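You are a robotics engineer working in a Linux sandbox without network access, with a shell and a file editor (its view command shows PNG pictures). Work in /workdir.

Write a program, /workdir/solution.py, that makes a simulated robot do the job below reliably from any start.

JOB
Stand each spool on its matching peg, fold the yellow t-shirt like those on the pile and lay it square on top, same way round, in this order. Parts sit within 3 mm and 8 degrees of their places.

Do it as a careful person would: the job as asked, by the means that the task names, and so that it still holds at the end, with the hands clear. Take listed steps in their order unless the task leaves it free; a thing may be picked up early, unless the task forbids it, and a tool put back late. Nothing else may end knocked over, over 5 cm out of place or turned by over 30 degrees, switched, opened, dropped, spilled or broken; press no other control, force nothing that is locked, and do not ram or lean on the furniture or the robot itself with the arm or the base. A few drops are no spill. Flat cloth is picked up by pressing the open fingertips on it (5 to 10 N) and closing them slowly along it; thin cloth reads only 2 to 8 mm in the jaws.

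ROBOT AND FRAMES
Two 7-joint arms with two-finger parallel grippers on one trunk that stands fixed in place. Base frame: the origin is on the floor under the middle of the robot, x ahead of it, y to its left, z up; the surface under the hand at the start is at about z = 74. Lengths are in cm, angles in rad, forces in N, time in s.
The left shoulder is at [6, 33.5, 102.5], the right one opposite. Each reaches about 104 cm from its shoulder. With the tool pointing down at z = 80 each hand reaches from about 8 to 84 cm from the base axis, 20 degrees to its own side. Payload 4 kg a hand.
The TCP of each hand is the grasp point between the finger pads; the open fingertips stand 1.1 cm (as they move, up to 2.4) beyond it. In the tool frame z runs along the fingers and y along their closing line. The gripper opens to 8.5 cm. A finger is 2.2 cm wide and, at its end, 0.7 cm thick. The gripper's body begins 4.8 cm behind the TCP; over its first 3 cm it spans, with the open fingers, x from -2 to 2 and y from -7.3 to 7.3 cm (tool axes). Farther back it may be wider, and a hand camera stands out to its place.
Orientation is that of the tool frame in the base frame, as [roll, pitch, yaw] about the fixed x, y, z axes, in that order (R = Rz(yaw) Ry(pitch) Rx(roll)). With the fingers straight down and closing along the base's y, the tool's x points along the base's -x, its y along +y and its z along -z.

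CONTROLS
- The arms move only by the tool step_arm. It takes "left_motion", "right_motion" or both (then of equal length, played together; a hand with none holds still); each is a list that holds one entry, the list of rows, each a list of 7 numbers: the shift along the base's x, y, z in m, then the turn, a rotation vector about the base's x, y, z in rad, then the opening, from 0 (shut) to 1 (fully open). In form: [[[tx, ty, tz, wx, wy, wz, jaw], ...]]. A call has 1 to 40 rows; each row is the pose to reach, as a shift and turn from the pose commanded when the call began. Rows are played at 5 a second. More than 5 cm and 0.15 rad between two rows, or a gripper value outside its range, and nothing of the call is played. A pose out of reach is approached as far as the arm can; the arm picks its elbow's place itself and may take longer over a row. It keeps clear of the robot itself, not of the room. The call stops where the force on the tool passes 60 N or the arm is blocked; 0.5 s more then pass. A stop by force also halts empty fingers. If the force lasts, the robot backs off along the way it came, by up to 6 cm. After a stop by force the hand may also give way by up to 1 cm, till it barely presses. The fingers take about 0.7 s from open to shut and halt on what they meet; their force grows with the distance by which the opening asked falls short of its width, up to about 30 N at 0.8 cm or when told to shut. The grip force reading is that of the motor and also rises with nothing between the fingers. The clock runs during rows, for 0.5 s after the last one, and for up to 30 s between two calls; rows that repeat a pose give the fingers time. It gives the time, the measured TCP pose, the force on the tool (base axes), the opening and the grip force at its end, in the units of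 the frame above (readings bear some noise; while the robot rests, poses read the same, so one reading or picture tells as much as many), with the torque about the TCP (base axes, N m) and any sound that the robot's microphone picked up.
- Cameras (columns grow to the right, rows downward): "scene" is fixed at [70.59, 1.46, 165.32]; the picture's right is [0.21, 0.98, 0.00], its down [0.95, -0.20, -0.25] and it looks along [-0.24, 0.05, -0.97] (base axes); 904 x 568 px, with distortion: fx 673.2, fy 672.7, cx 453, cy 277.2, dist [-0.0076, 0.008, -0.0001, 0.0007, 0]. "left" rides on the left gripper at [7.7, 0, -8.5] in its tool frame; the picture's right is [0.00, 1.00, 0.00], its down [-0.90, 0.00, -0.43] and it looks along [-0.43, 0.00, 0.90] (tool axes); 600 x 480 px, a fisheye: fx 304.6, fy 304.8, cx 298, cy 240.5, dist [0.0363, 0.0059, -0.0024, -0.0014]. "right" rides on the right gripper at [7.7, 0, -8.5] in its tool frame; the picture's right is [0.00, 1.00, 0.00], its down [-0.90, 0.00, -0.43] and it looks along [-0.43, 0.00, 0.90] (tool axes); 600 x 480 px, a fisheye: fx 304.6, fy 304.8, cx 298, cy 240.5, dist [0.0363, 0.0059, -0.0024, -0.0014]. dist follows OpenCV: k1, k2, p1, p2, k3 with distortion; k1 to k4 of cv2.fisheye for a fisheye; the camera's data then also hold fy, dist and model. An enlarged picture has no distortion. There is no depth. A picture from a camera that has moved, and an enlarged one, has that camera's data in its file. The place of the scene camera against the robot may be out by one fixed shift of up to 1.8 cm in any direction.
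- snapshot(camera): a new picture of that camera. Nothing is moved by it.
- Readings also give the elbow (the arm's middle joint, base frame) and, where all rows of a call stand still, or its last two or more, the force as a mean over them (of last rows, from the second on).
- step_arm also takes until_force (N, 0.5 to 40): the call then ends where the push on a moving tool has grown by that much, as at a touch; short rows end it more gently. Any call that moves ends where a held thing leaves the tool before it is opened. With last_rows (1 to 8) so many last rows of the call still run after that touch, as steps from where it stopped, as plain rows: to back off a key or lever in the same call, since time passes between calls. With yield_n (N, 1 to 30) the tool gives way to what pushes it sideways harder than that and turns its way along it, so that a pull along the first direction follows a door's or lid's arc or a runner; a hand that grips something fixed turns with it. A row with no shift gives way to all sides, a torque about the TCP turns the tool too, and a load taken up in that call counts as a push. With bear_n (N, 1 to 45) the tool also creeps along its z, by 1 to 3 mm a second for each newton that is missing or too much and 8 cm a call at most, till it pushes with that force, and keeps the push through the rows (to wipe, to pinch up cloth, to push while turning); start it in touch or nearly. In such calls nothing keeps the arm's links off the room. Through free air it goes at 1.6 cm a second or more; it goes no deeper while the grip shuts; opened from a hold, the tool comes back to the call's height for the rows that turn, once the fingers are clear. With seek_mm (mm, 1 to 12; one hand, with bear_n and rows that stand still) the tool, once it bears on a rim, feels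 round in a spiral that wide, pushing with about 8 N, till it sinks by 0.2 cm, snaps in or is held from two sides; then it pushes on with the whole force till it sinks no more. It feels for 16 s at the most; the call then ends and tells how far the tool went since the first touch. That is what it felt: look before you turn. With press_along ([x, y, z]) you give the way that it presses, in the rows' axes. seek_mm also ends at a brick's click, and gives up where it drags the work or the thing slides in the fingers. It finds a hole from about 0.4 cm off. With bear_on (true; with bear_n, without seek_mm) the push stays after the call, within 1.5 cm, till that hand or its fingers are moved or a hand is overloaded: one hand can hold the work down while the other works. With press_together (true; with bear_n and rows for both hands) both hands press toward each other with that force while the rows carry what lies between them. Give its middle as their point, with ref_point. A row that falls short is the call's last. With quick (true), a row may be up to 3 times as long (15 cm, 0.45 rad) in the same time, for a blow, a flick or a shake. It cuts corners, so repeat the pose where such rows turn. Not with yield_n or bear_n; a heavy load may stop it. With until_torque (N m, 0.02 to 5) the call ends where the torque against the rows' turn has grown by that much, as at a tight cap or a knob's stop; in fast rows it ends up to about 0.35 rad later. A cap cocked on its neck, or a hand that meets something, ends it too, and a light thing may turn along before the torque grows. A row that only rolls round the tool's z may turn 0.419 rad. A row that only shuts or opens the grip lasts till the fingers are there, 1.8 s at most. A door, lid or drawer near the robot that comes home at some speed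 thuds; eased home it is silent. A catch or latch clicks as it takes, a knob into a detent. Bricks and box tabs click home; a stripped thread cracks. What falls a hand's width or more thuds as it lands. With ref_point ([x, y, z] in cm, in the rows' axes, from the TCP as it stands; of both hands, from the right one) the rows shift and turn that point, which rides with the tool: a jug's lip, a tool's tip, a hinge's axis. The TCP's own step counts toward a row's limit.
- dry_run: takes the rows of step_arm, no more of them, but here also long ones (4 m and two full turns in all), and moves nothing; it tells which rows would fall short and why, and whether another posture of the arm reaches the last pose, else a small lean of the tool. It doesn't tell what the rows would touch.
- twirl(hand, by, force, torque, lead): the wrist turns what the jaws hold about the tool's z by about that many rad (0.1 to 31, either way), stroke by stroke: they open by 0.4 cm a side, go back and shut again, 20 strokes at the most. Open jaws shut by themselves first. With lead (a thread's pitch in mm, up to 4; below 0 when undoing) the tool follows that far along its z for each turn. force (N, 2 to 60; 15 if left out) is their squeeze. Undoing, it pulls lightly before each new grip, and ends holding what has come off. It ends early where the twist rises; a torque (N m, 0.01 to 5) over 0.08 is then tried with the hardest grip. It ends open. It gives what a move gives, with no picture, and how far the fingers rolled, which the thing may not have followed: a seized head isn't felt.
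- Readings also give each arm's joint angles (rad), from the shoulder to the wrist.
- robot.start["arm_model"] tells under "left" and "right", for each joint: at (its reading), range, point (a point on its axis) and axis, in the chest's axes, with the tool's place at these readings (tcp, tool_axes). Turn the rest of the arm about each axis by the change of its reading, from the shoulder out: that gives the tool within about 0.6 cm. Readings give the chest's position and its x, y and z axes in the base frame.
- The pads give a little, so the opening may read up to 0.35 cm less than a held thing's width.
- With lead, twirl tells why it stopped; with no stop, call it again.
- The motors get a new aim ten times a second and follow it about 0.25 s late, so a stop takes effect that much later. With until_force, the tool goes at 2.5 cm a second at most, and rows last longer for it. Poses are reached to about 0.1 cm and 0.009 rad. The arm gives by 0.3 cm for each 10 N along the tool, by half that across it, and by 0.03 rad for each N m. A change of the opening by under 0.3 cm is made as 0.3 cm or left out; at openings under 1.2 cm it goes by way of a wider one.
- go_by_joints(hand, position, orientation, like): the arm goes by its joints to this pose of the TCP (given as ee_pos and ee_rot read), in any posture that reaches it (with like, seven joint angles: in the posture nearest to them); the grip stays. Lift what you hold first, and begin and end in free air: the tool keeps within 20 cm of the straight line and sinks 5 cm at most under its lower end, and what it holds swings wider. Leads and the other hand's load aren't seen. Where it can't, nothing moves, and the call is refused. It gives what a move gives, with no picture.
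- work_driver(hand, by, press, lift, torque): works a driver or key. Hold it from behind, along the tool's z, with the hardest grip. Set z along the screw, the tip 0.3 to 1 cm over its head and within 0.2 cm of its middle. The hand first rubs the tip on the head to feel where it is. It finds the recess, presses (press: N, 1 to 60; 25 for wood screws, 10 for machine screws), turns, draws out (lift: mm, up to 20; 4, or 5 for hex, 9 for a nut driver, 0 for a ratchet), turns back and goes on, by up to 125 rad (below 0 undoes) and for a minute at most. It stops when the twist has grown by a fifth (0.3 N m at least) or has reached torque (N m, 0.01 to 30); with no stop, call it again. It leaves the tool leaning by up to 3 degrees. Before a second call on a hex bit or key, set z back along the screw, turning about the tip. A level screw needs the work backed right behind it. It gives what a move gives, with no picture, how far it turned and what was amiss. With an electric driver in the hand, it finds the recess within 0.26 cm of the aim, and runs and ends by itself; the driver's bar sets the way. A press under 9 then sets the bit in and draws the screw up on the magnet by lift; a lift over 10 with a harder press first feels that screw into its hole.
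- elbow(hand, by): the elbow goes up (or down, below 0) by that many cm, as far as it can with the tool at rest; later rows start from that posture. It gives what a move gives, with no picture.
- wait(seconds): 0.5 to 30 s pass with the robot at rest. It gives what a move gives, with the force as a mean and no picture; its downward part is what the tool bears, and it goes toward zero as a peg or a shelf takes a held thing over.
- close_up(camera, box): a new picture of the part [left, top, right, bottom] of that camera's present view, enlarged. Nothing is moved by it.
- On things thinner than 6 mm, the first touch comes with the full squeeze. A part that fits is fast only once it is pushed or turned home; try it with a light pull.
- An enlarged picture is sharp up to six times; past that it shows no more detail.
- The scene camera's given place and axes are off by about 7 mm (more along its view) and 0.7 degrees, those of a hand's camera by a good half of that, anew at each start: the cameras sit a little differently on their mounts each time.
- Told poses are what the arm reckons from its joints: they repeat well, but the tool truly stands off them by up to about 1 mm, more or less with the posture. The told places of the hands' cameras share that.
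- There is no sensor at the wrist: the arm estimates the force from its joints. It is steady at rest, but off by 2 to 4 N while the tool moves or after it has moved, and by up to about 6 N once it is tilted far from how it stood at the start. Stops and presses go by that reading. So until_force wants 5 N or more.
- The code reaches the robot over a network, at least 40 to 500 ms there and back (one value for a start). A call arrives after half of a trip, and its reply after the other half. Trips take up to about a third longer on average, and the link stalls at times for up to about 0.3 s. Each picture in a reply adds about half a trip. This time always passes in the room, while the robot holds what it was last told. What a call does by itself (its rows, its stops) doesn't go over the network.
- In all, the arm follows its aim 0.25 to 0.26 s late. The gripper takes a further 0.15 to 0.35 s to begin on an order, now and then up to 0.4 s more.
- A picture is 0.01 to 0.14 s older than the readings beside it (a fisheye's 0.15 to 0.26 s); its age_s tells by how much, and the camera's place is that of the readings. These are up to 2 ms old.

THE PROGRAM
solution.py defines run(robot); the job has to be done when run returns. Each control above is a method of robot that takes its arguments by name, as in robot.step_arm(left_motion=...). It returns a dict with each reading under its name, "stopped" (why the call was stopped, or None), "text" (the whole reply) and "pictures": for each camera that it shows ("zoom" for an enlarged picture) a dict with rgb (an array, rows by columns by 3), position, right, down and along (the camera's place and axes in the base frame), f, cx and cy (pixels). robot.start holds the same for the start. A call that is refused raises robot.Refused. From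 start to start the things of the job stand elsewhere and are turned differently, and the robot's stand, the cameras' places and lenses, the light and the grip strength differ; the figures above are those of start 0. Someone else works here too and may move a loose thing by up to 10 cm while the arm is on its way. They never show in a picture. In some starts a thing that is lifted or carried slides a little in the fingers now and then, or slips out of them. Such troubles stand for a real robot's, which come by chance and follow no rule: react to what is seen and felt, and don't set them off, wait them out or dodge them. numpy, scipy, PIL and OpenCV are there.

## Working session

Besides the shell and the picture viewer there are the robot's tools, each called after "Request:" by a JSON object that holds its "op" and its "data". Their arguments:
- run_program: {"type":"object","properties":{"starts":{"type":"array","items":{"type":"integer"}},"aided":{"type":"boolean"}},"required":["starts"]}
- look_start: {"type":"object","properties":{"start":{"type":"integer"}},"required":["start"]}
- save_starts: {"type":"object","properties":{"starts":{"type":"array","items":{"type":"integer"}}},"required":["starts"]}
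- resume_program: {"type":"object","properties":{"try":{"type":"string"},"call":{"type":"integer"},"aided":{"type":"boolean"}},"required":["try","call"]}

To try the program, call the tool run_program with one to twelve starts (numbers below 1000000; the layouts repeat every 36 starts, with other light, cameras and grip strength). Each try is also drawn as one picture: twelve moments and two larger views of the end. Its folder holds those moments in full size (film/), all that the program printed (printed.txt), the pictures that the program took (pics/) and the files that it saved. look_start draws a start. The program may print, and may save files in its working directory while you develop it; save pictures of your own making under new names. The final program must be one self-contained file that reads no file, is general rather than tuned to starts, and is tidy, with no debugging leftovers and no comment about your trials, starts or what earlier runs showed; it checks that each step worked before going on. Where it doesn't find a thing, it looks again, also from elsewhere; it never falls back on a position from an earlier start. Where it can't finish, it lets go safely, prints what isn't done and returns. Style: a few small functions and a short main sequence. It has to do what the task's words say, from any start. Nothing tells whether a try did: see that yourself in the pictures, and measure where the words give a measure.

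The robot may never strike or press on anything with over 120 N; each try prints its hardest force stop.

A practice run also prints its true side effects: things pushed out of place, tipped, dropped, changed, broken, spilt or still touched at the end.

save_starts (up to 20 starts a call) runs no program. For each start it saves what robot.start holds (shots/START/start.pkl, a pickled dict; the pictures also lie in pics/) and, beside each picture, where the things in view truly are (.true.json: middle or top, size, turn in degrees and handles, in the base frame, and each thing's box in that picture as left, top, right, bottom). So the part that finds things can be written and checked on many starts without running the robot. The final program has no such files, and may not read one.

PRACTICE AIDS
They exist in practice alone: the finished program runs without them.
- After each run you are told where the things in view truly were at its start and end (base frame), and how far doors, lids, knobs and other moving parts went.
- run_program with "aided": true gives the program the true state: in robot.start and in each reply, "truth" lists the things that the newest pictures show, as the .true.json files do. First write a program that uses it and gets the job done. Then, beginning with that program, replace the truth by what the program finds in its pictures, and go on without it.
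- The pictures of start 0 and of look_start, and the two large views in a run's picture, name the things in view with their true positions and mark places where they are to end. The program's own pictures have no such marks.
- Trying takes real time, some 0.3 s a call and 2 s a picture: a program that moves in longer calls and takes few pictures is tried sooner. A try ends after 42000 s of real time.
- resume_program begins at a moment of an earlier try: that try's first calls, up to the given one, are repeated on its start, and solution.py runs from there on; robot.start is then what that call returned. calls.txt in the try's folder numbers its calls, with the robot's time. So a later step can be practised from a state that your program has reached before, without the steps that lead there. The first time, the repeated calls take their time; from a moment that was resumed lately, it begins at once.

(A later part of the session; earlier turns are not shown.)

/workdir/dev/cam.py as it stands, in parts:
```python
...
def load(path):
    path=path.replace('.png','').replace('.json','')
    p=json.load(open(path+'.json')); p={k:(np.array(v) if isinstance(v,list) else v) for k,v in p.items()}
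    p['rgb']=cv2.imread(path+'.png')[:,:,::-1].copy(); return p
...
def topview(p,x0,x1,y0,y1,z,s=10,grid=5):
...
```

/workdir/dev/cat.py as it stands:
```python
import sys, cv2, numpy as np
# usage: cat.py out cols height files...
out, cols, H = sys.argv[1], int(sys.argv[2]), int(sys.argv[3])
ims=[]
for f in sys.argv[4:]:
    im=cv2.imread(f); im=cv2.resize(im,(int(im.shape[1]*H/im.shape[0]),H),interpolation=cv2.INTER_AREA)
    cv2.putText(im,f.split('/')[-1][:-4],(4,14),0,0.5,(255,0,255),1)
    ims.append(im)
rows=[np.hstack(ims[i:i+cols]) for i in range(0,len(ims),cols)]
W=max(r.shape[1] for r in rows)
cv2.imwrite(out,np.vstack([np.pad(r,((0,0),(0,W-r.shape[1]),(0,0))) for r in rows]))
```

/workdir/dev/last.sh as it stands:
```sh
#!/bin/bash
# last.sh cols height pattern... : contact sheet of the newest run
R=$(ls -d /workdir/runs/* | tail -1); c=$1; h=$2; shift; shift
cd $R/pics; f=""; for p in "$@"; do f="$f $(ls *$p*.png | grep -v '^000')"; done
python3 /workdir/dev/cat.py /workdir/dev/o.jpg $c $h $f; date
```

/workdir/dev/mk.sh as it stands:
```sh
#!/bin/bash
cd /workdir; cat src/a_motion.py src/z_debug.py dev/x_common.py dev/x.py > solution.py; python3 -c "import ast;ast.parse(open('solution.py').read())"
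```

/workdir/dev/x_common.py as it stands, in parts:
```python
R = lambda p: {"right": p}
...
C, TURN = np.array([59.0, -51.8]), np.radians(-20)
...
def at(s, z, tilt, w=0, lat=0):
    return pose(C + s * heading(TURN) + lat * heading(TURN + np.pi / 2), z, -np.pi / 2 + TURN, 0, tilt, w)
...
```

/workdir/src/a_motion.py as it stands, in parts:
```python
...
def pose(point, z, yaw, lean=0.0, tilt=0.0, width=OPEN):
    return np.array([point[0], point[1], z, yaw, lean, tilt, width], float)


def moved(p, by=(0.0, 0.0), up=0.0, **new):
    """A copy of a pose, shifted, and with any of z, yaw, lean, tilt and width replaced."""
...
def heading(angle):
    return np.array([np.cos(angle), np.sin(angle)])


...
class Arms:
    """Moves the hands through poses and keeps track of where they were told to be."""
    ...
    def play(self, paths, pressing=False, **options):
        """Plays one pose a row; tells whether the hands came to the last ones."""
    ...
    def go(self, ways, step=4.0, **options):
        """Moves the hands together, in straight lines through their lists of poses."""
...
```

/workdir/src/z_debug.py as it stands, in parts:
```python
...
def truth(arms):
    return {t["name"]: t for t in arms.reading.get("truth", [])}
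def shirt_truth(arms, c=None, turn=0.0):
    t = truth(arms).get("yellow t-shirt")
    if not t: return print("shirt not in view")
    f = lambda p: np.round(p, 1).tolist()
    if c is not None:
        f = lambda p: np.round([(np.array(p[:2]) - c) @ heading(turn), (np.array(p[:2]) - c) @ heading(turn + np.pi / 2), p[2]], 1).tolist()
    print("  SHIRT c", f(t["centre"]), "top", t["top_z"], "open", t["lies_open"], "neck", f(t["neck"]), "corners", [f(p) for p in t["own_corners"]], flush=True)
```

Request:
{"op": "resume_program", "data": {"try": "019_start7", "call": 34, "aided": true}}

```text
start 7: the program ran to its end; ended at 100 s after 16 calls; force stops 0; side effects: none; picture: runs/021_start7/film.png
truly, at the start (base frame, cm): red spool middle [56.0, 7.6, 76.0], turned -67.0 degrees; white spool middle [64.9, 13.3, 76.0], turned -54.0 degrees; blue spool middle [54.1, 14.2, 76.0], turned 58.0 degrees; orange spool middle [50.2, 31.0, 76.0], turned -147.0 degrees; green spool middle [77.7, 12.5, 76.0], turned -150.0 degrees; yellow t-shirt middle [67.5, -15.0, 74.2], its own corners (two of the hem, then the upper outer ends) [[47.0, -30.0, 74.2], [47.0, 0.1, 74.3], [77.6, 8.1, 74.3], [77.6, -38.0, 74.3]], the middle of its top edge [85.5, -15.0, 74.2], 100% lying open; spool holder middle [64.0, 24.5, 76.3], turned 0.0 degrees; folded green t-shirt middle [59.0, -51.8, 77.0], turned -110.0 degrees
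truly, at the end (base frame, cm): red spool middle [56.0, 7.6, 76.0], turned -67.0 degrees; white spool middle [64.9, 13.3, 76.0], turned -54.0 degrees; blue spool middle [54.1, 14.2, 76.0], turned 58.0 degrees; orange spool middle [50.2, 31.0, 76.0], turned -147.0 degrees; green spool middle [77.7, 12.5, 76.0], turned -150.0 degrees; yellow t-shirt middle [58.5, -14.9, 75.4], its own corners (two of the hem, then the upper outer ends) [[66.3, -11.5, 75.4], [66.4, -17.5, 75.5], [60.7, -10.1, 76.6], [58.8, -9.5, 74.9]], the middle of its top edge [68.5, -14.5, 75.2], 28% lying open; spool holder middle [64.0, 24.5, 76.3], turned 0.0 degrees; folded green t-shirt middle [59.0, -51.8, 77.0], turned -110.0 degrees; folded blue t-shirt middle [59.3, -51.6, 75.0], turned -113.0 degrees
F1.8 w6.01 g0
  [ 78.8] n10 52s   | l [53.75, -9.0, 74.35, 4.77, -0.35, 0.08, 0.0] e[0.02, -0.13, 0.38] F7.1 w0.48 g41 | r [54.62, -22.97, 74.35, -4.65, -0.35, -0.08, 0.0] e[0.01, -0.06, 0.15] F2.6 w0.48 g40
  [ 81.5] n9 48s   | l [34.98, -8.25, 79.77, 4.71, -0.35, 0.0, 0.0] e[0.0, 0.11, 0.01] F1.9 w0.48 g40 | r [34.98, -22.75, 79.77, -4.71, -0.35, 0.0, 0.0] e[-0.09, -0.02, 0.05] F-0.3 w0.44 g40
  [ 84.5] n12 61s   | l [55.71, -8.25, 85.17, 4.71, -0.35, 0.0, 0.0] e[0.03, -0.02, -0.07] F0.6 w0.48 g40 | r [55.71, -22.75, 85.17, -4.71, -0.35, 0.0, 0.0] e[-0.01, 0.01, -0.02] F0.7 w0.44 g40
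  SHIRT c [55.6, -15.0, 77.8] top 87.8 open 0.28 neck [54.5, -15.6, 84.7] corners [[66.5, -11.7, 75.7], [66.7, -18.0, 75.8], [55.1, -9.9, 81.6], [58.5, -9.9, 76.2]]
  [ 86.9] n6 49s   | l [61.94, -8.25, 76.8, 4.71, -0.35, 0.0, 0.0] e[0.05, -0.0, 0.04] F-0.4 w0.48 g40 | r [61.94, -22.75, 76.8, -4.71, -0.35, 0.0, 0.0] e[0.04, -0.03, 0.03] F2.3 w0.44 g40
  SHIRT c [58.1, -15.0, 75.4] top 79.5 open 0.26 neck [60.7, -15.6, 77.0] corners [[66.3, -11.7, 75.9], [66.1, -17.8, 76.2], [60.6, -10.1, 75.7], [58.8, -9.5, 74.8]]
  [ 88.6] n1 32s   | l [61.94, -8.25, 76.8, 4.71, -0.35, 0.0, 2.5] e[0.02, 0.03, 0.0] F-1.0 w2.48 g0 | r [61.94, -22.75, 76.8, -4.71, -0.35, 0.0, 2.5] e[-0.01, -0.01, 0.04] F1.8 w2.44 g0
  [ 92.2] n15 36s   | l [61.94, 3.75, 88.8, 4.71, -0.35, 0.0, 2.5] e[-0.03, 0.04, 0.02] F-0.4 w2.48 g0 | r [61.94, -34.75, 88.8, -4.71, -0.35, 0.0, 2.5] e[-0.07, -0.06, 0.01] F-0.5 w2.44 g0
  [ 99.4] n29 18s NOT-ARRIVED stopped in row 26 (left hand): the arm was blocked (upper arm on something outside); the commanded pose is now the measured one | l [56.0, 14.0, 92.0, 1.57, 1.5, 0.0, 8.5] e[0.99, -3.1, -0.21] F0.9 w7.88 g0 | r [54.0, -15.0, 98.0, -3.14, 0.1, 0.0, 8.5] e[1.28, -3.22, -1.46] F0.7 w7.96 g0
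   TEXT lbow: [25.32, -25.2, 139.1] | left joints allow a turn about the tool's z of: [3.142, -5.934] | right joints allow a turn about the tool's z of: [3.316, -4.363] | the left upper arm leant on something, up to 37 N | chest position: [0.01, -0.01, 102.5] | chest axes: [[1.0, 0.0, 0.0], [0.0, 1.0, 0.0], [0.0, 0.0, 1.0]] | hardest press of base, trunk or arm so far: 34 N | stops so far: 1 | stopped in row 26 (left hand): the arm was blocked (upper arm on something outside); the commanded pose is now the measured one
  SHIRT c [58.5, -14.9, 75.4] top 78.1 open 0.28 neck [68.5, -14.5, 75.2] corners [[66.3, -11.5, 75.4], [66.4, -17.5, 75.5], [60.7, -10.1, 76.6], [58.8, -9.5, 74.9]]
```

```bash
cd /workdir && dev/last.sh 4 380 zoom left
```

```text
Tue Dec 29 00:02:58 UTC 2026
```

View /workdir/dev/o.jpg

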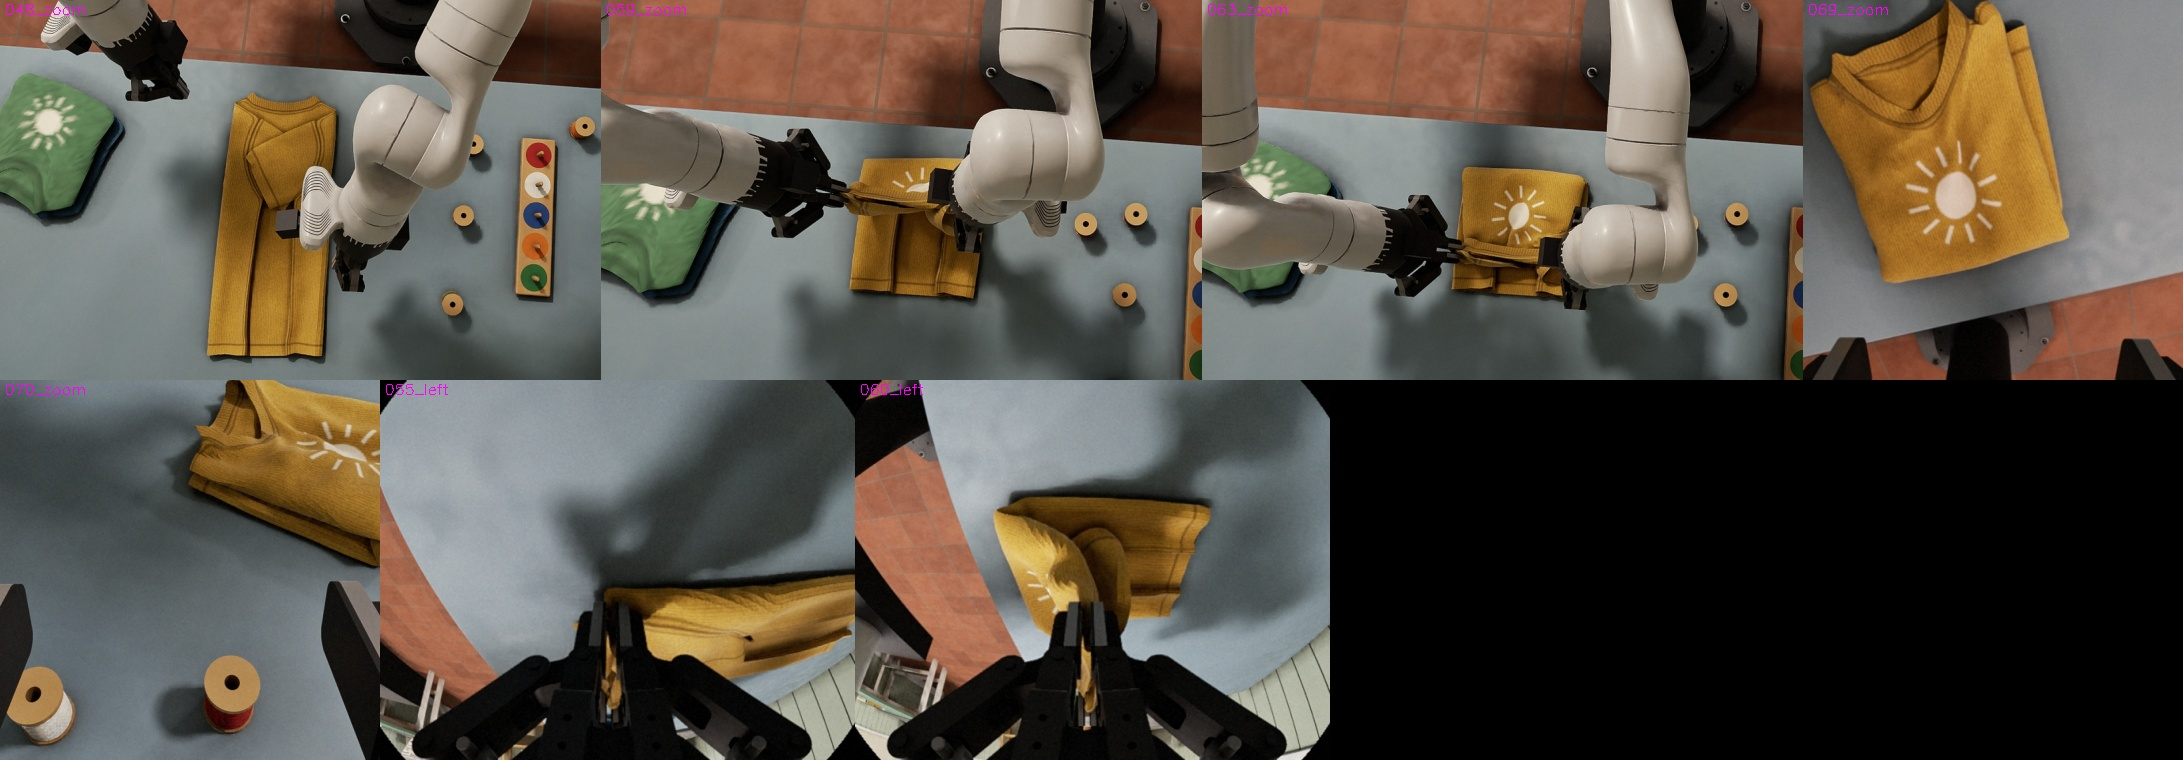

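```bash
cd /workdir && cat > /tmp/t.py <<'EOF'
import sys; sys.path.insert(0,'dev')
from cam import *
a=topview(load('runs/020_start7/pics/066_zoom'),44,74,-30,0,76,18,5)
b=topview(load('runs/021_start7/pics/069_zoom'),44,74,-30,0,76,18,5)
c=topview(load('runs/012_start0/pics/007_right'),56,86,-66,-36,77.3,18,5)
cv2.imwrite('dev/o.jpg',np.hstack([a,b,c]))
EOF
python3 /tmp/t.py; tail -6 runs/021_start7/calls.txt
```

```text
45 87.0 s close_up
46 88.6 s step_arm
47 92.2 s step_arm
48 99.4 s step_arm
49 99.6 s close_up
50 99.8 s close_up
```

View /workdir/dev/o.jpg

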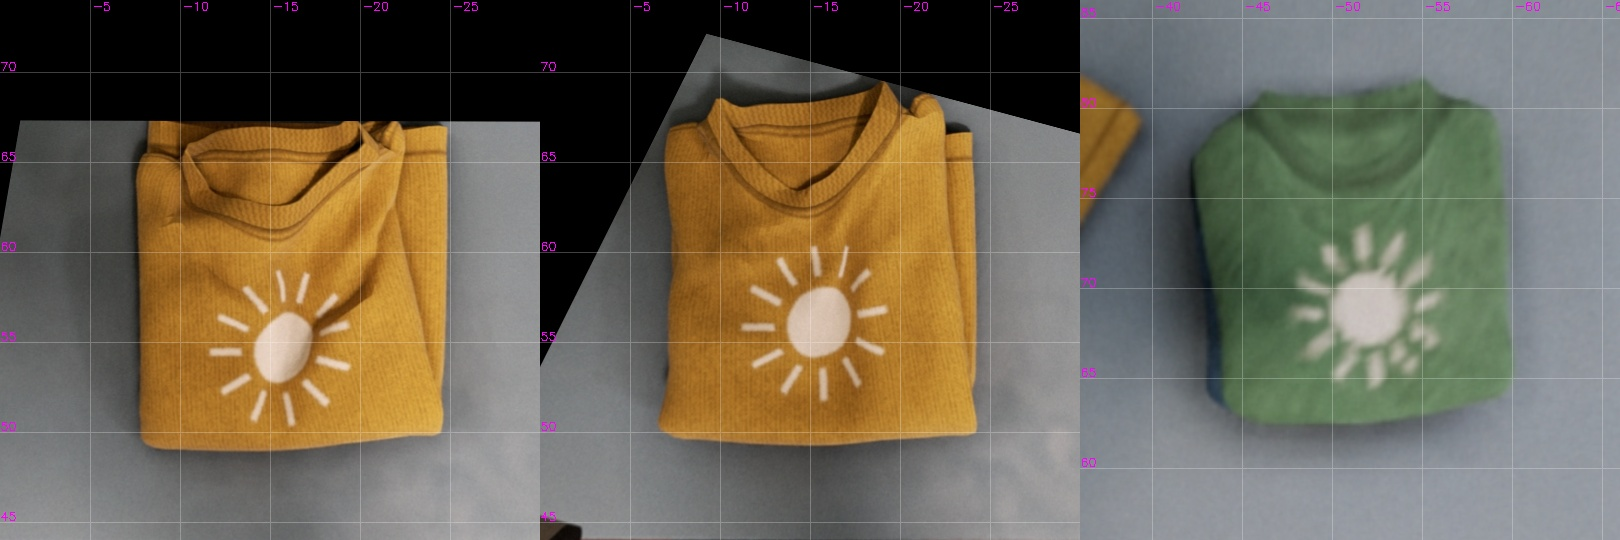

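```bash
cd /workdir && cat > dev/x.py <<'EOF'
def ext(w): return 2.45 - 5.715 + np.sqrt(5.715 ** 2 - (w / 2 - .5) ** 2)
def run(robot):
    arms = Arms(robot)
    def look():
        arms.reading = {**arms.reading, **robot.close_up(camera="left", box=[215, 150, 385, 320])}; shirt_truth(arms, C, TURN)
    a, b = heading(TURN), heading(TURN + np.pi / 2)
    c0 = np.array([59.0, -15.3]); gap = 6.5
    S = C + (9.7 + gap + 9.7) * a
    def pressing(c, ang):
        p = pose(c - 2.5 * heading(ang), 73.8, ang - np.pi, 0, 0, 8.5)
        lean = .45
        return moved(p, up=.9 * np.sin(lean) + 1.25 * (1 - np.cos(lean)), lean=lean)
    p = pressing(c0, 0)
    arms.go({"left": [pose((58, 12), 100, np.pi / 2 + .3, 1.1)], "right": [moved(p, z=86)]})
    arms.go(R([moved(p, up=3.5), moved(p, up=1.2), p]), step=2.5, pressing=True)
    arms.go(R([pressing(S + 20 * b, TURN), pressing(S, TURN)]), step=3, pressing=True)
    arms.go(R([moved(arms.aim["right"], up=6), pose(S - 8 * a, 96, TURN - np.pi, .2)]))
    arms.reading = {**arms.reading, **robot.snapshot(camera="right")}; shirt_truth(arms, C, TURN)
    tau = .55
    def scoop(s, z, w):
        back = 2.35 - ext(w)
        return at(s + w / 2 * np.cos(tau) + back * np.sin(tau), z + (w / 2 + .7) * np.sin(tau) - back * np.cos(tau), tau, w)
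    s0 = 9.7 + gap
    arms.go(R([scoop(s0 - .8, 82, 6), scoop(s0 - .8, 75.5, 6)]))
    arms.go(R([scoop(s0 - .8, 74.05, 6)] * 2), step=.8, pressing=True)
    look()
    arms.play(R([scoop(s0 - .8 + 3.7 * f, 74.05, 6 * (1 - f)) for f in np.linspace(0, .8, 9)[1:]] + [scoop(s0 + 2.9, 74.15, 0)] * 2), pressing=True)
    look()
    arms.go(R([at(s0 + 1.5, 79, tau), at(s0 - 2, 82.5, tau + .1), at(10, 84, .75)]), step=2.5)
    look()
    arms.go(R([at(0, 83, .8)]), step=2.5)
    look()
    arms.go(R([at(-5, 81.3, .8), at(-7.2, 79.2, .8)]), step=2)
    look()
    arms.play(R([moved(arms.aim["right"], up=.7, width=2.5)]))
    p = arms.aim["right"]
    arms.go(R([moved(p, -a * 4.5, .3), moved(p, -a * 5.5, 6), pose(C - 4 * a, 99, TURN - np.pi, .1)]), step=3)
    robot.close_up(camera="right", box=[170, 60, 430, 320])
    look()
EOF
dev/mk.sh
```

```text
(no output)
```

Request:
{"op": "resume_program", "data": {"try": "021_start7", "call": 47, "aided": true}}

```text
start 7: the program ran to its end; ended at 126 s after 20 calls; force stops 0; side effects: none; picture: runs/022_start7/film.png
truly, at the start (base frame, cm): red spool middle [56.0, 7.6, 76.0], turned -67.0 degrees; white spool middle [64.9, 13.3, 76.0], turned -54.0 degrees; blue spool middle [54.1, 14.2, 76.0], turned 58.0 degrees; orange spool middle [50.2, 31.0, 76.0], turned -147.0 degrees; green spool middle [77.7, 12.5, 76.0], turned -150.0 degrees; yellow t-shirt middle [67.5, -15.0, 74.2], its own corners (two of the hem, then the upper outer ends) [[47.0, -30.0, 74.2], [47.0, 0.1, 74.3], [77.6, 8.1, 74.3], [77.6, -38.0, 74.3]], the middle of its top edge [85.5, -15.0, 74.2], 100% lying open; spool holder middle [64.0, 24.5, 76.3], turned 0.0 degrees; folded green t-shirt middle [59.0, -51.8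, 77.0], turned -110.0 degrees
truly, at the end (base frame, cm): red spool middle [56.0, 7.6, 76.0], turned -67.0 degrees; white spool middle [64.9, 13.3, 76.0], turned -54.0 degrees; blue spool middle [54.1, 14.2, 76.0], turned 58.0 degrees; green spool middle [77.7, 12.5, 76.0], turned -150.0 degrees; yellow t-shirt middle [58.9, -51.1, 79.4], its own corners (two of the hem, then the upper outer ends) [[68.2, -50.7, 78.8], [65.8, -56.1, 79.5], [62.7, -47.5, 80.6], [61.5, -45.9, 79.0]], the middle of its top edge [67.7, -54.3, 78.3], 26% lying open; folded green t-shirt middle [57.0, -51.1, 77.0], turned -109.0 degrees; folded blue t-shirt middle [59.3, -51.5, 75.0], turned -113.0 degrees; spool holder middle [64.0, 24.5, 76.3], turned 0.0 degrees
 96.0, -3.49, 0.2, 0.0, 8.5] e[0.03, 0.04, 0.04] F0.8 w8.48 g0
  SHIRT c [25.1, 0.8, 75.3] top 77.9 open 0.28 neck [35.1, 1.4, 74.7] corners [[32.8, 4.7, 75.1], [33.2, -1.7, 75.5], [27.3, 5.7, 76.7], [25.3, 6.3, 74.9]]
  [111.4] n15 6s   | r [76.11, -58.03, 77.03, -1.92, 0.0, 0.55, 6.0] e[0.14, 0.05, 0.07] F0.3 w6.01 g0
  [112.7] n3 4s   | r [76.11, -58.03, 75.58, -1.92, 0.0, 0.55, 6.0] e[0.13, 0.1, 0.19] F4.1 w5.96 g0
  SHIRT c [25.1, 0.8, 75.3] top 77.9 open 0.28 neck [35.1, 1.4, 74.7] corners [[32.8, 4.7, 75.1], [33.2, -1.7, 75.5], [27.3, 5.7, 76.7], [25.3, 6.3, 74.9]]
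  [116.9] n10 58s   | r [76.91, -58.32, 74.58, -1.92, 0.0, 0.55, 0.0] e[0.22, 0.12, 0.32] F3.6 w0.40 g39
  SHIRT c [25.2, 0.9, 75.3] top 77.8 open 0.26 neck [35.1, 1.4, 74.6] corners [[32.8, 4.7, 75.1], [33.0, -1.6, 75.5], [27.2, 5.6, 76.7], [25.3, 6.3, 74.9]]
  [119.0] n6 35s   | r [68.4, -55.22, 84.0, -1.92, 0.0, 0.75, 0.0] e[0.08, 0.08, 0.08] F-0.2 w0.40 g40
  SHIRT c [13.6, 0.6, 78.7] top 85.9 open 0.21 neck [22.3, 0.8, 74.2] corners [[20.2, 4.5, 75.1], [20.2, -2.4, 75.4], [15.4, 5.5, 77.1], [12.7, 5.2, 76.5]]
  [121.0] n5 31s   | r [59.0, -51.8, 83.0, -1.92, 0.0, 0.8, 0.0] e[0.08, 0.02, 0.07] F1.1 w0.40 g40
  SHIRT c [5.9, 0.5, 79.7] top 84.8 open 0.23 neck [13.4, 0.6, 74.8] corners [[13.0, 4.1, 75.1], [12.8, -2.2, 75.7], [8.6, 5.5, 80.2], [6.4, 6.2, 79.4]]
  [122.9] n5 27s   | r [52.23, -49.34, 79.2, -1.92, 0.0, 0.8, 0.0] e[0.05, 0.08, 0.05] F2.8 w0.40 g40
  SHIRT c [-0.4, 0.6, 79.4] top 81.8 open 0.26 neck [9.0, 0.6, 78.3] corners [[8.2, 4.1, 78.8], [7.9, -1.7, 79.5], [1.9, 5.3, 80.6], [0.3, 6.4, 79.0]]
  [124.5] n1 27s   | r [52.23, -49.34, 79.9, -1.92, 0.0, 0.8, 2.5] e[0.08, 0.06, 0.04] F-0.2 w2.48 g0
  [125.5] n18 11s NOT-ARRIVED  | r [55.24, -50.43, 99.0, -3.49, 0.1, 0.0, 8.5] e[-3.57, 1.37, -19.02] F-0.7 w2.48 g0
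   TEXT ht_torque: [0.02, -0.11, -0.04] | right_gripper_width: 2.48 | right_grasp_force: 0.0 | right_joint angles: [-0.183, 0.709, 0.206, 2.529, 0.115, -0.892, 1.395] | right_elbow: [32.88, -38.51, 134.29] | right hand out of reach, approached as far as the arm can: row 1 (row 1: joint 4 at its end (1 is at the shoulder); short by 1.6 cm and 0.0 rad) | right joints allow a turn about the tool's z of: [6.283, -1.745] | chest position: [0.01, -0.01, 102.5] | chest axes: [[1.0, 0.0, 0.0], [0.0, 1.0, 0.0], [0.0, 0.0, 1.0]]
  SHIRT c [-0.3, 0.6, 79.4] top 81.8 open 0.26 neck [9.0, 0.6, 78.3] corners [[8.3, 4.2, 78.8], [7.9, -1.7, 79.5], [2.0, 5.3, 80.6], [0.3, 6.4, 79.0]]
```

```bash
cd /workdir && dev/last.sh 4 380 zoom right
```

```text
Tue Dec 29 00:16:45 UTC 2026
```

View /workdir/dev/o.jpg

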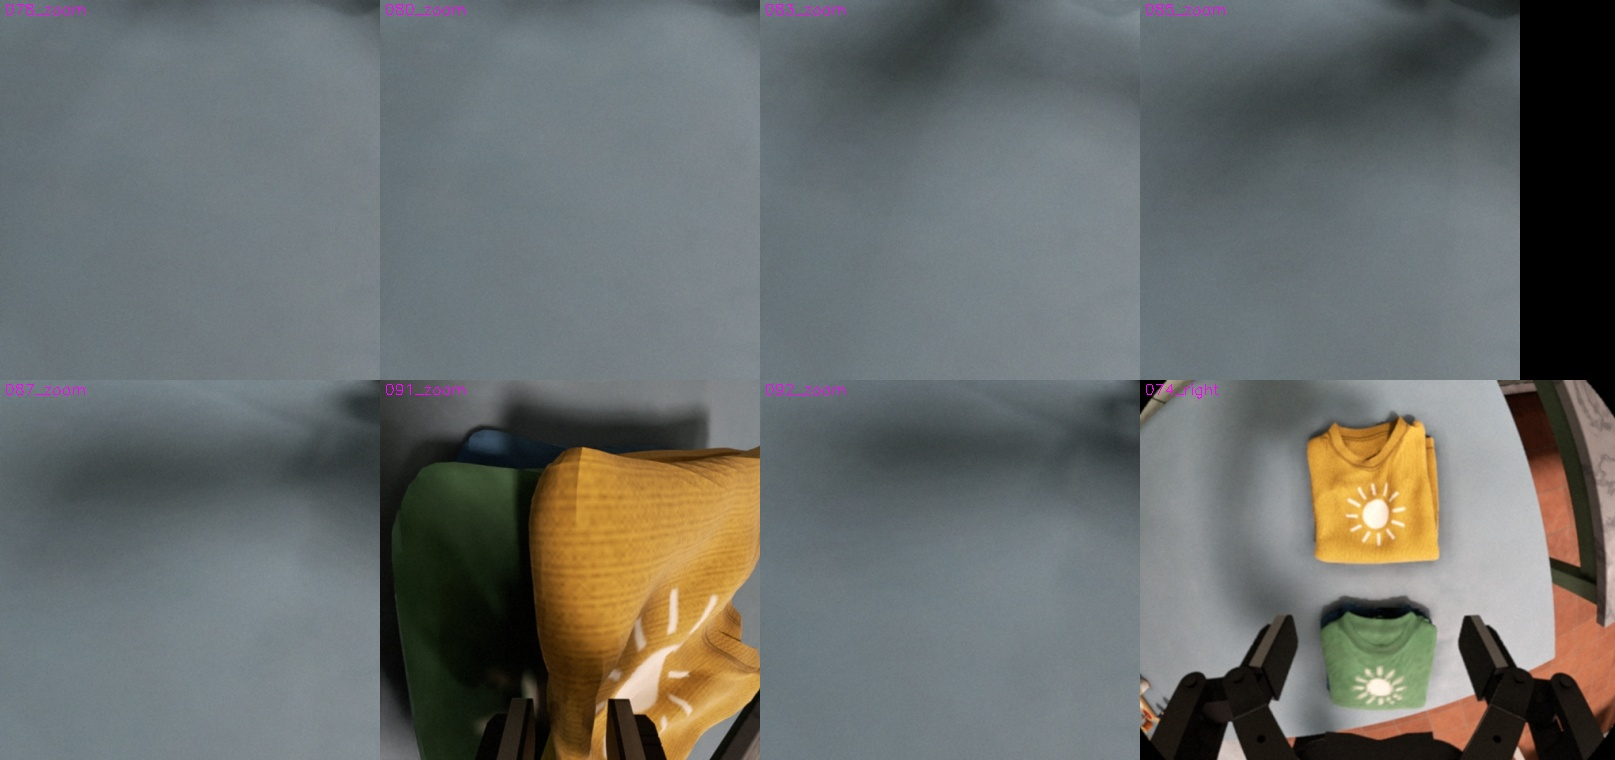

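```bash
cd /workdir && ls runs/022_start7/film; cat runs/022_start7/calls.txt | tail -21
```

```text
00_63s.png
01_69s.png
02_76s.png
03_81s.png
04_87s.png
05_92s.png
06_99s.png
07_105s.png
08_111s.png
09_119s.png
10_126s.png
11_126s.png
47 92.2 s step_arm
48 98.6 s step_arm
49 100.4 s step_arm
50 105.4 s step_arm
51 107.5 s step_arm
52 107.7 s snapshot
53 111.4 s step_arm
54 112.7 s step_arm
55 112.8 s close_up
56 116.9 s step_arm
57 117.1 s close_up
58 119.0 s step_arm
59 119.2 s close_up
60 121.0 s step_arm
61 121.2 s close_up
62 122.9 s step_arm
63 123.1 s close_up
64 124.5 s step_arm
65 125.5 s step_arm
66 125.7 s close_up
67 125.9 s close_up
```

View /workdir/runs/022_start7/film.png

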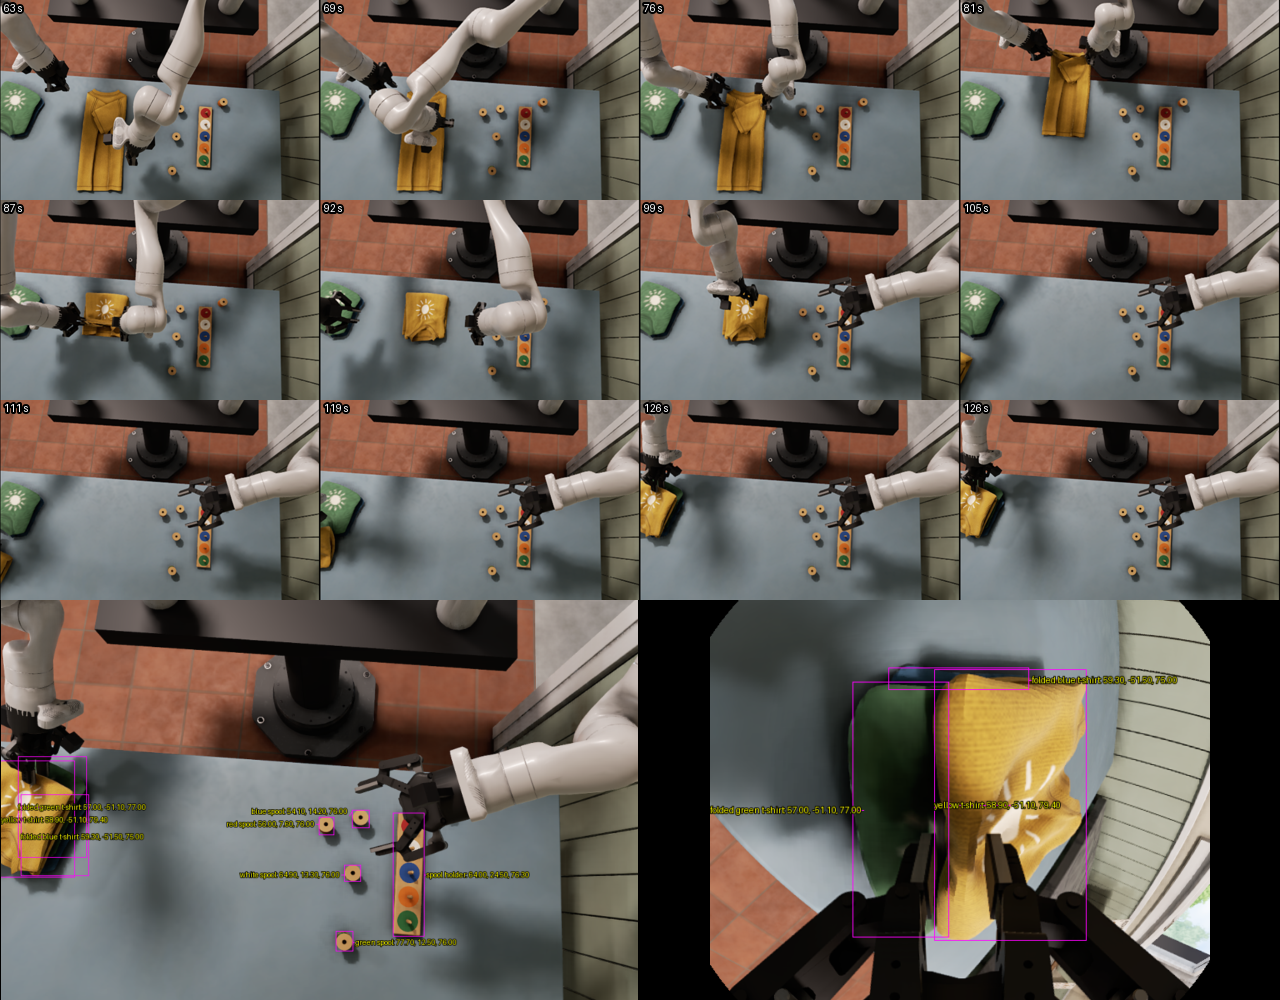

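```bash
cd /workdir && cat >> src/z_debug.py <<'EOF'
def pile_truth(arms):
    print("  PILE", [(n.split()[1], t["centre"][:2], t.get("yaw_deg", t.get("turn"))) for n, t in truth(arms).items() if n.startswith("folded")], flush=True)
EOF
cat > dev/x.py <<'EOF'
def run(robot):
    arms = Arms(robot)
    def look():
        arms.reading = {**arms.reading, **robot.close_up(camera="left", box=[300, 20, 450, 170])}; shirt_truth(arms, C, TURN); pile_truth(arms)
    a, b = heading(TURN), heading(TURN + np.pi / 2)
    s0, tau = 16.2, .55
    arms.go(R([at(s0 + 1.5, 79, tau), at(s0 - 2, 83, tau), at(9, 86.5, tau), at(3, 88, tau)]), step=2.5)
    look()
    arms.go(R([at(-1.8, 88.5, tau)]), step=2.5)
    look()
    arms.go(R([at(-5.3, 85, tau), at(-7.3, 81.5, .5), at(-7.6, 79.2, .5)]), step=2)
    look()
    arms.play(R([moved(arms.aim["right"], up=.5, width=2.5)]))
    p = arms.aim["right"]
    arms.go(R([moved(p, -a * 4.0, .3), moved(p, -a * 4.5, 6, tilt=.3)]), step=2)
    arms.go(R([pose(C - 4 * a, 99, TURN - np.pi, .1)]))
    robot.close_up(camera="right", box=[170, 60, 430, 320])
    look()
EOF
dev/mk.sh
```

```text
(no output)
```

Request:
{"op": "resume_program", "data": {"try": "022_start7", "call": 57, "aided": true}}

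```text
start 7: the program ran to its end; ended at 132 s after 11 calls; force stops 0; side effects: none; picture: runs/023_start7/film.png
truly, at the start (base frame, cm): red spool middle [56.0, 7.6, 76.0], turned -67.0 degrees; white spool middle [64.9, 13.3, 76.0], turned -54.0 degrees; blue spool middle [54.1, 14.2, 76.0], turned 58.0 degrees; orange spool middle [50.2, 31.0, 76.0], turned -147.0 degrees; green spool middle [77.7, 12.5, 76.0], turned -150.0 degrees; yellow t-shirt middle [67.5, -15.0, 74.2], its own corners (two of the hem, then the upper outer ends) [[47.0, -30.0, 74.2], [47.0, 0.1, 74.3], [77.6, 8.1, 74.3], [77.6, -38.0, 74.3]], the middle of its top edge [85.5, -15.0, 74.2], 100% lying open; spool holder middle [64.0, 24.5, 76.3], turned 0.0 degrees; folded green t-shirt middle [59.0, -51.8, 77.0], turned -110.0 degrees
truly, at the end (base frame, cm): red spool middle [56.0, 7.6, 76.0], turned -67.0 degrees; white spool middle [64.9, 13.3, 76.0], turned -54.0 degrees; blue spool middle [54.1, 14.2, 76.0], turned 58.0 degrees; orange spool middle [50.2, 31.0, 76.0], turned -147.0 degrees; green spool middle [77.7, 12.5, 76.0], turned -150.0 degrees; yellow t-shirt middle [58.1, -50.9, 79.4], its own corners (two of the hem, then the upper outer ends) [[67.0, -50.0, 79.6], [64.7, -56.1, 79.9], [62.1, -47.2, 80.5], [60.6, -45.8, 78.9]], the middle of its top edge [67.3, -54.2, 78.8], 26% lying open; folded green t-shirt middle [58.9, -51.8, 77.0], turned -110.0 degrees; folded blue t-shirt middle [59.3, -51.5, 75.0], turned -113.0 degrees; spool holder middle [64.0, 24.5, 76.3], turned 0.0 degrees
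  [120.0] n11 144s   | r [61.82, -52.83, 88.0, -1.92, 0.0, 0.55, 0.0] e[-0.16, -0.07, -0.24] F-0.6 w0.40 g40
  SHIRT c [6.6, 0.3, 82.1] top 89.9 open 0.19 neck [13.4, 0.3, 75.2] corners [[12.4, 4.2, 75.9], [12.4, -2.3, 76.2], [8.9, 5.4, 81.1], [6.1, 5.3, 80.5]]
  PILE [('green', [58.9, -51.8], None), ('blue', [59.3, -51.5], None)]
  [121.3] n2 39s   | r [57.31, -51.18, 88.5, -1.92, 0.0, 0.55, 0.0] e[0.03, 0.0, -0.02] F0.5 w0.40 g40
  SHIRT c [1.8, 0.6, 83.0] top 90.6 open 0.21 neck [10.0, 0.8, 78.0] corners [[8.2, 4.7, 79.0], [8.4, -2.1, 79.4], [3.5, 5.5, 81.4], [0.9, 5.4, 81.0]]
  PILE [('green', [58.9, -51.8], None), ('blue', [59.3, -51.5], None)]
  [123.8] n8 90s   | r [51.86, -49.2, 79.2, -1.92, 0.0, 0.5, 0.0] e[0.01, 0.04, 0.05] F3.9 w0.40 g40
  SHIRT c [-1.2, 0.5, 79.4] top 81.8 open 0.26 neck [8.7, 0.6, 78.9] corners [[6.8, 4.3, 79.6], [6.8, -2.0, 79.9], [1.3, 5.4, 80.5], [-0.5, 6.2, 78.9]]
  PILE [('green', [58.9, -51.8], None), ('blue', [59.3, -51.5], None)]
  [125.4] n1 88s   | r [51.86, -49.2, 79.7, -1.92, 0.0, 0.5, 2.5] e[-0.02, -0.0, -0.03] F-0.7 w2.48 g0
  [127.6] n6 65s   | r [47.63, -47.66, 85.7, -1.92, 0.0, 0.3, 2.5] e[0.01, -0.01, -0.03] F0.1 w2.48 g0
  [131.0] n13 8s   | r [55.24, -50.43, 99.0, -3.49, 0.1, 0.0, 8.5] e[0.05, -0.01, -0.07] F-1.0 w8.53 g0
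  SHIRT c [-1.2, 0.5, 79.4] top 81.9 open 0.26 neck [8.6, 0.6, 78.8] corners [[6.9, 4.4, 79.6], [6.8, -2.1, 79.9], [1.3, 5.4, 80.5], [-0.5, 6.2, 78.9]]
  PILE [('green', [58.9, -51.8], None), ('blue', [59.3, -51.5], None)]
```

```bash
cd /workdir && dev/last.sh 3 440 zoom
```

```text
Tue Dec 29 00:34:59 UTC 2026
```

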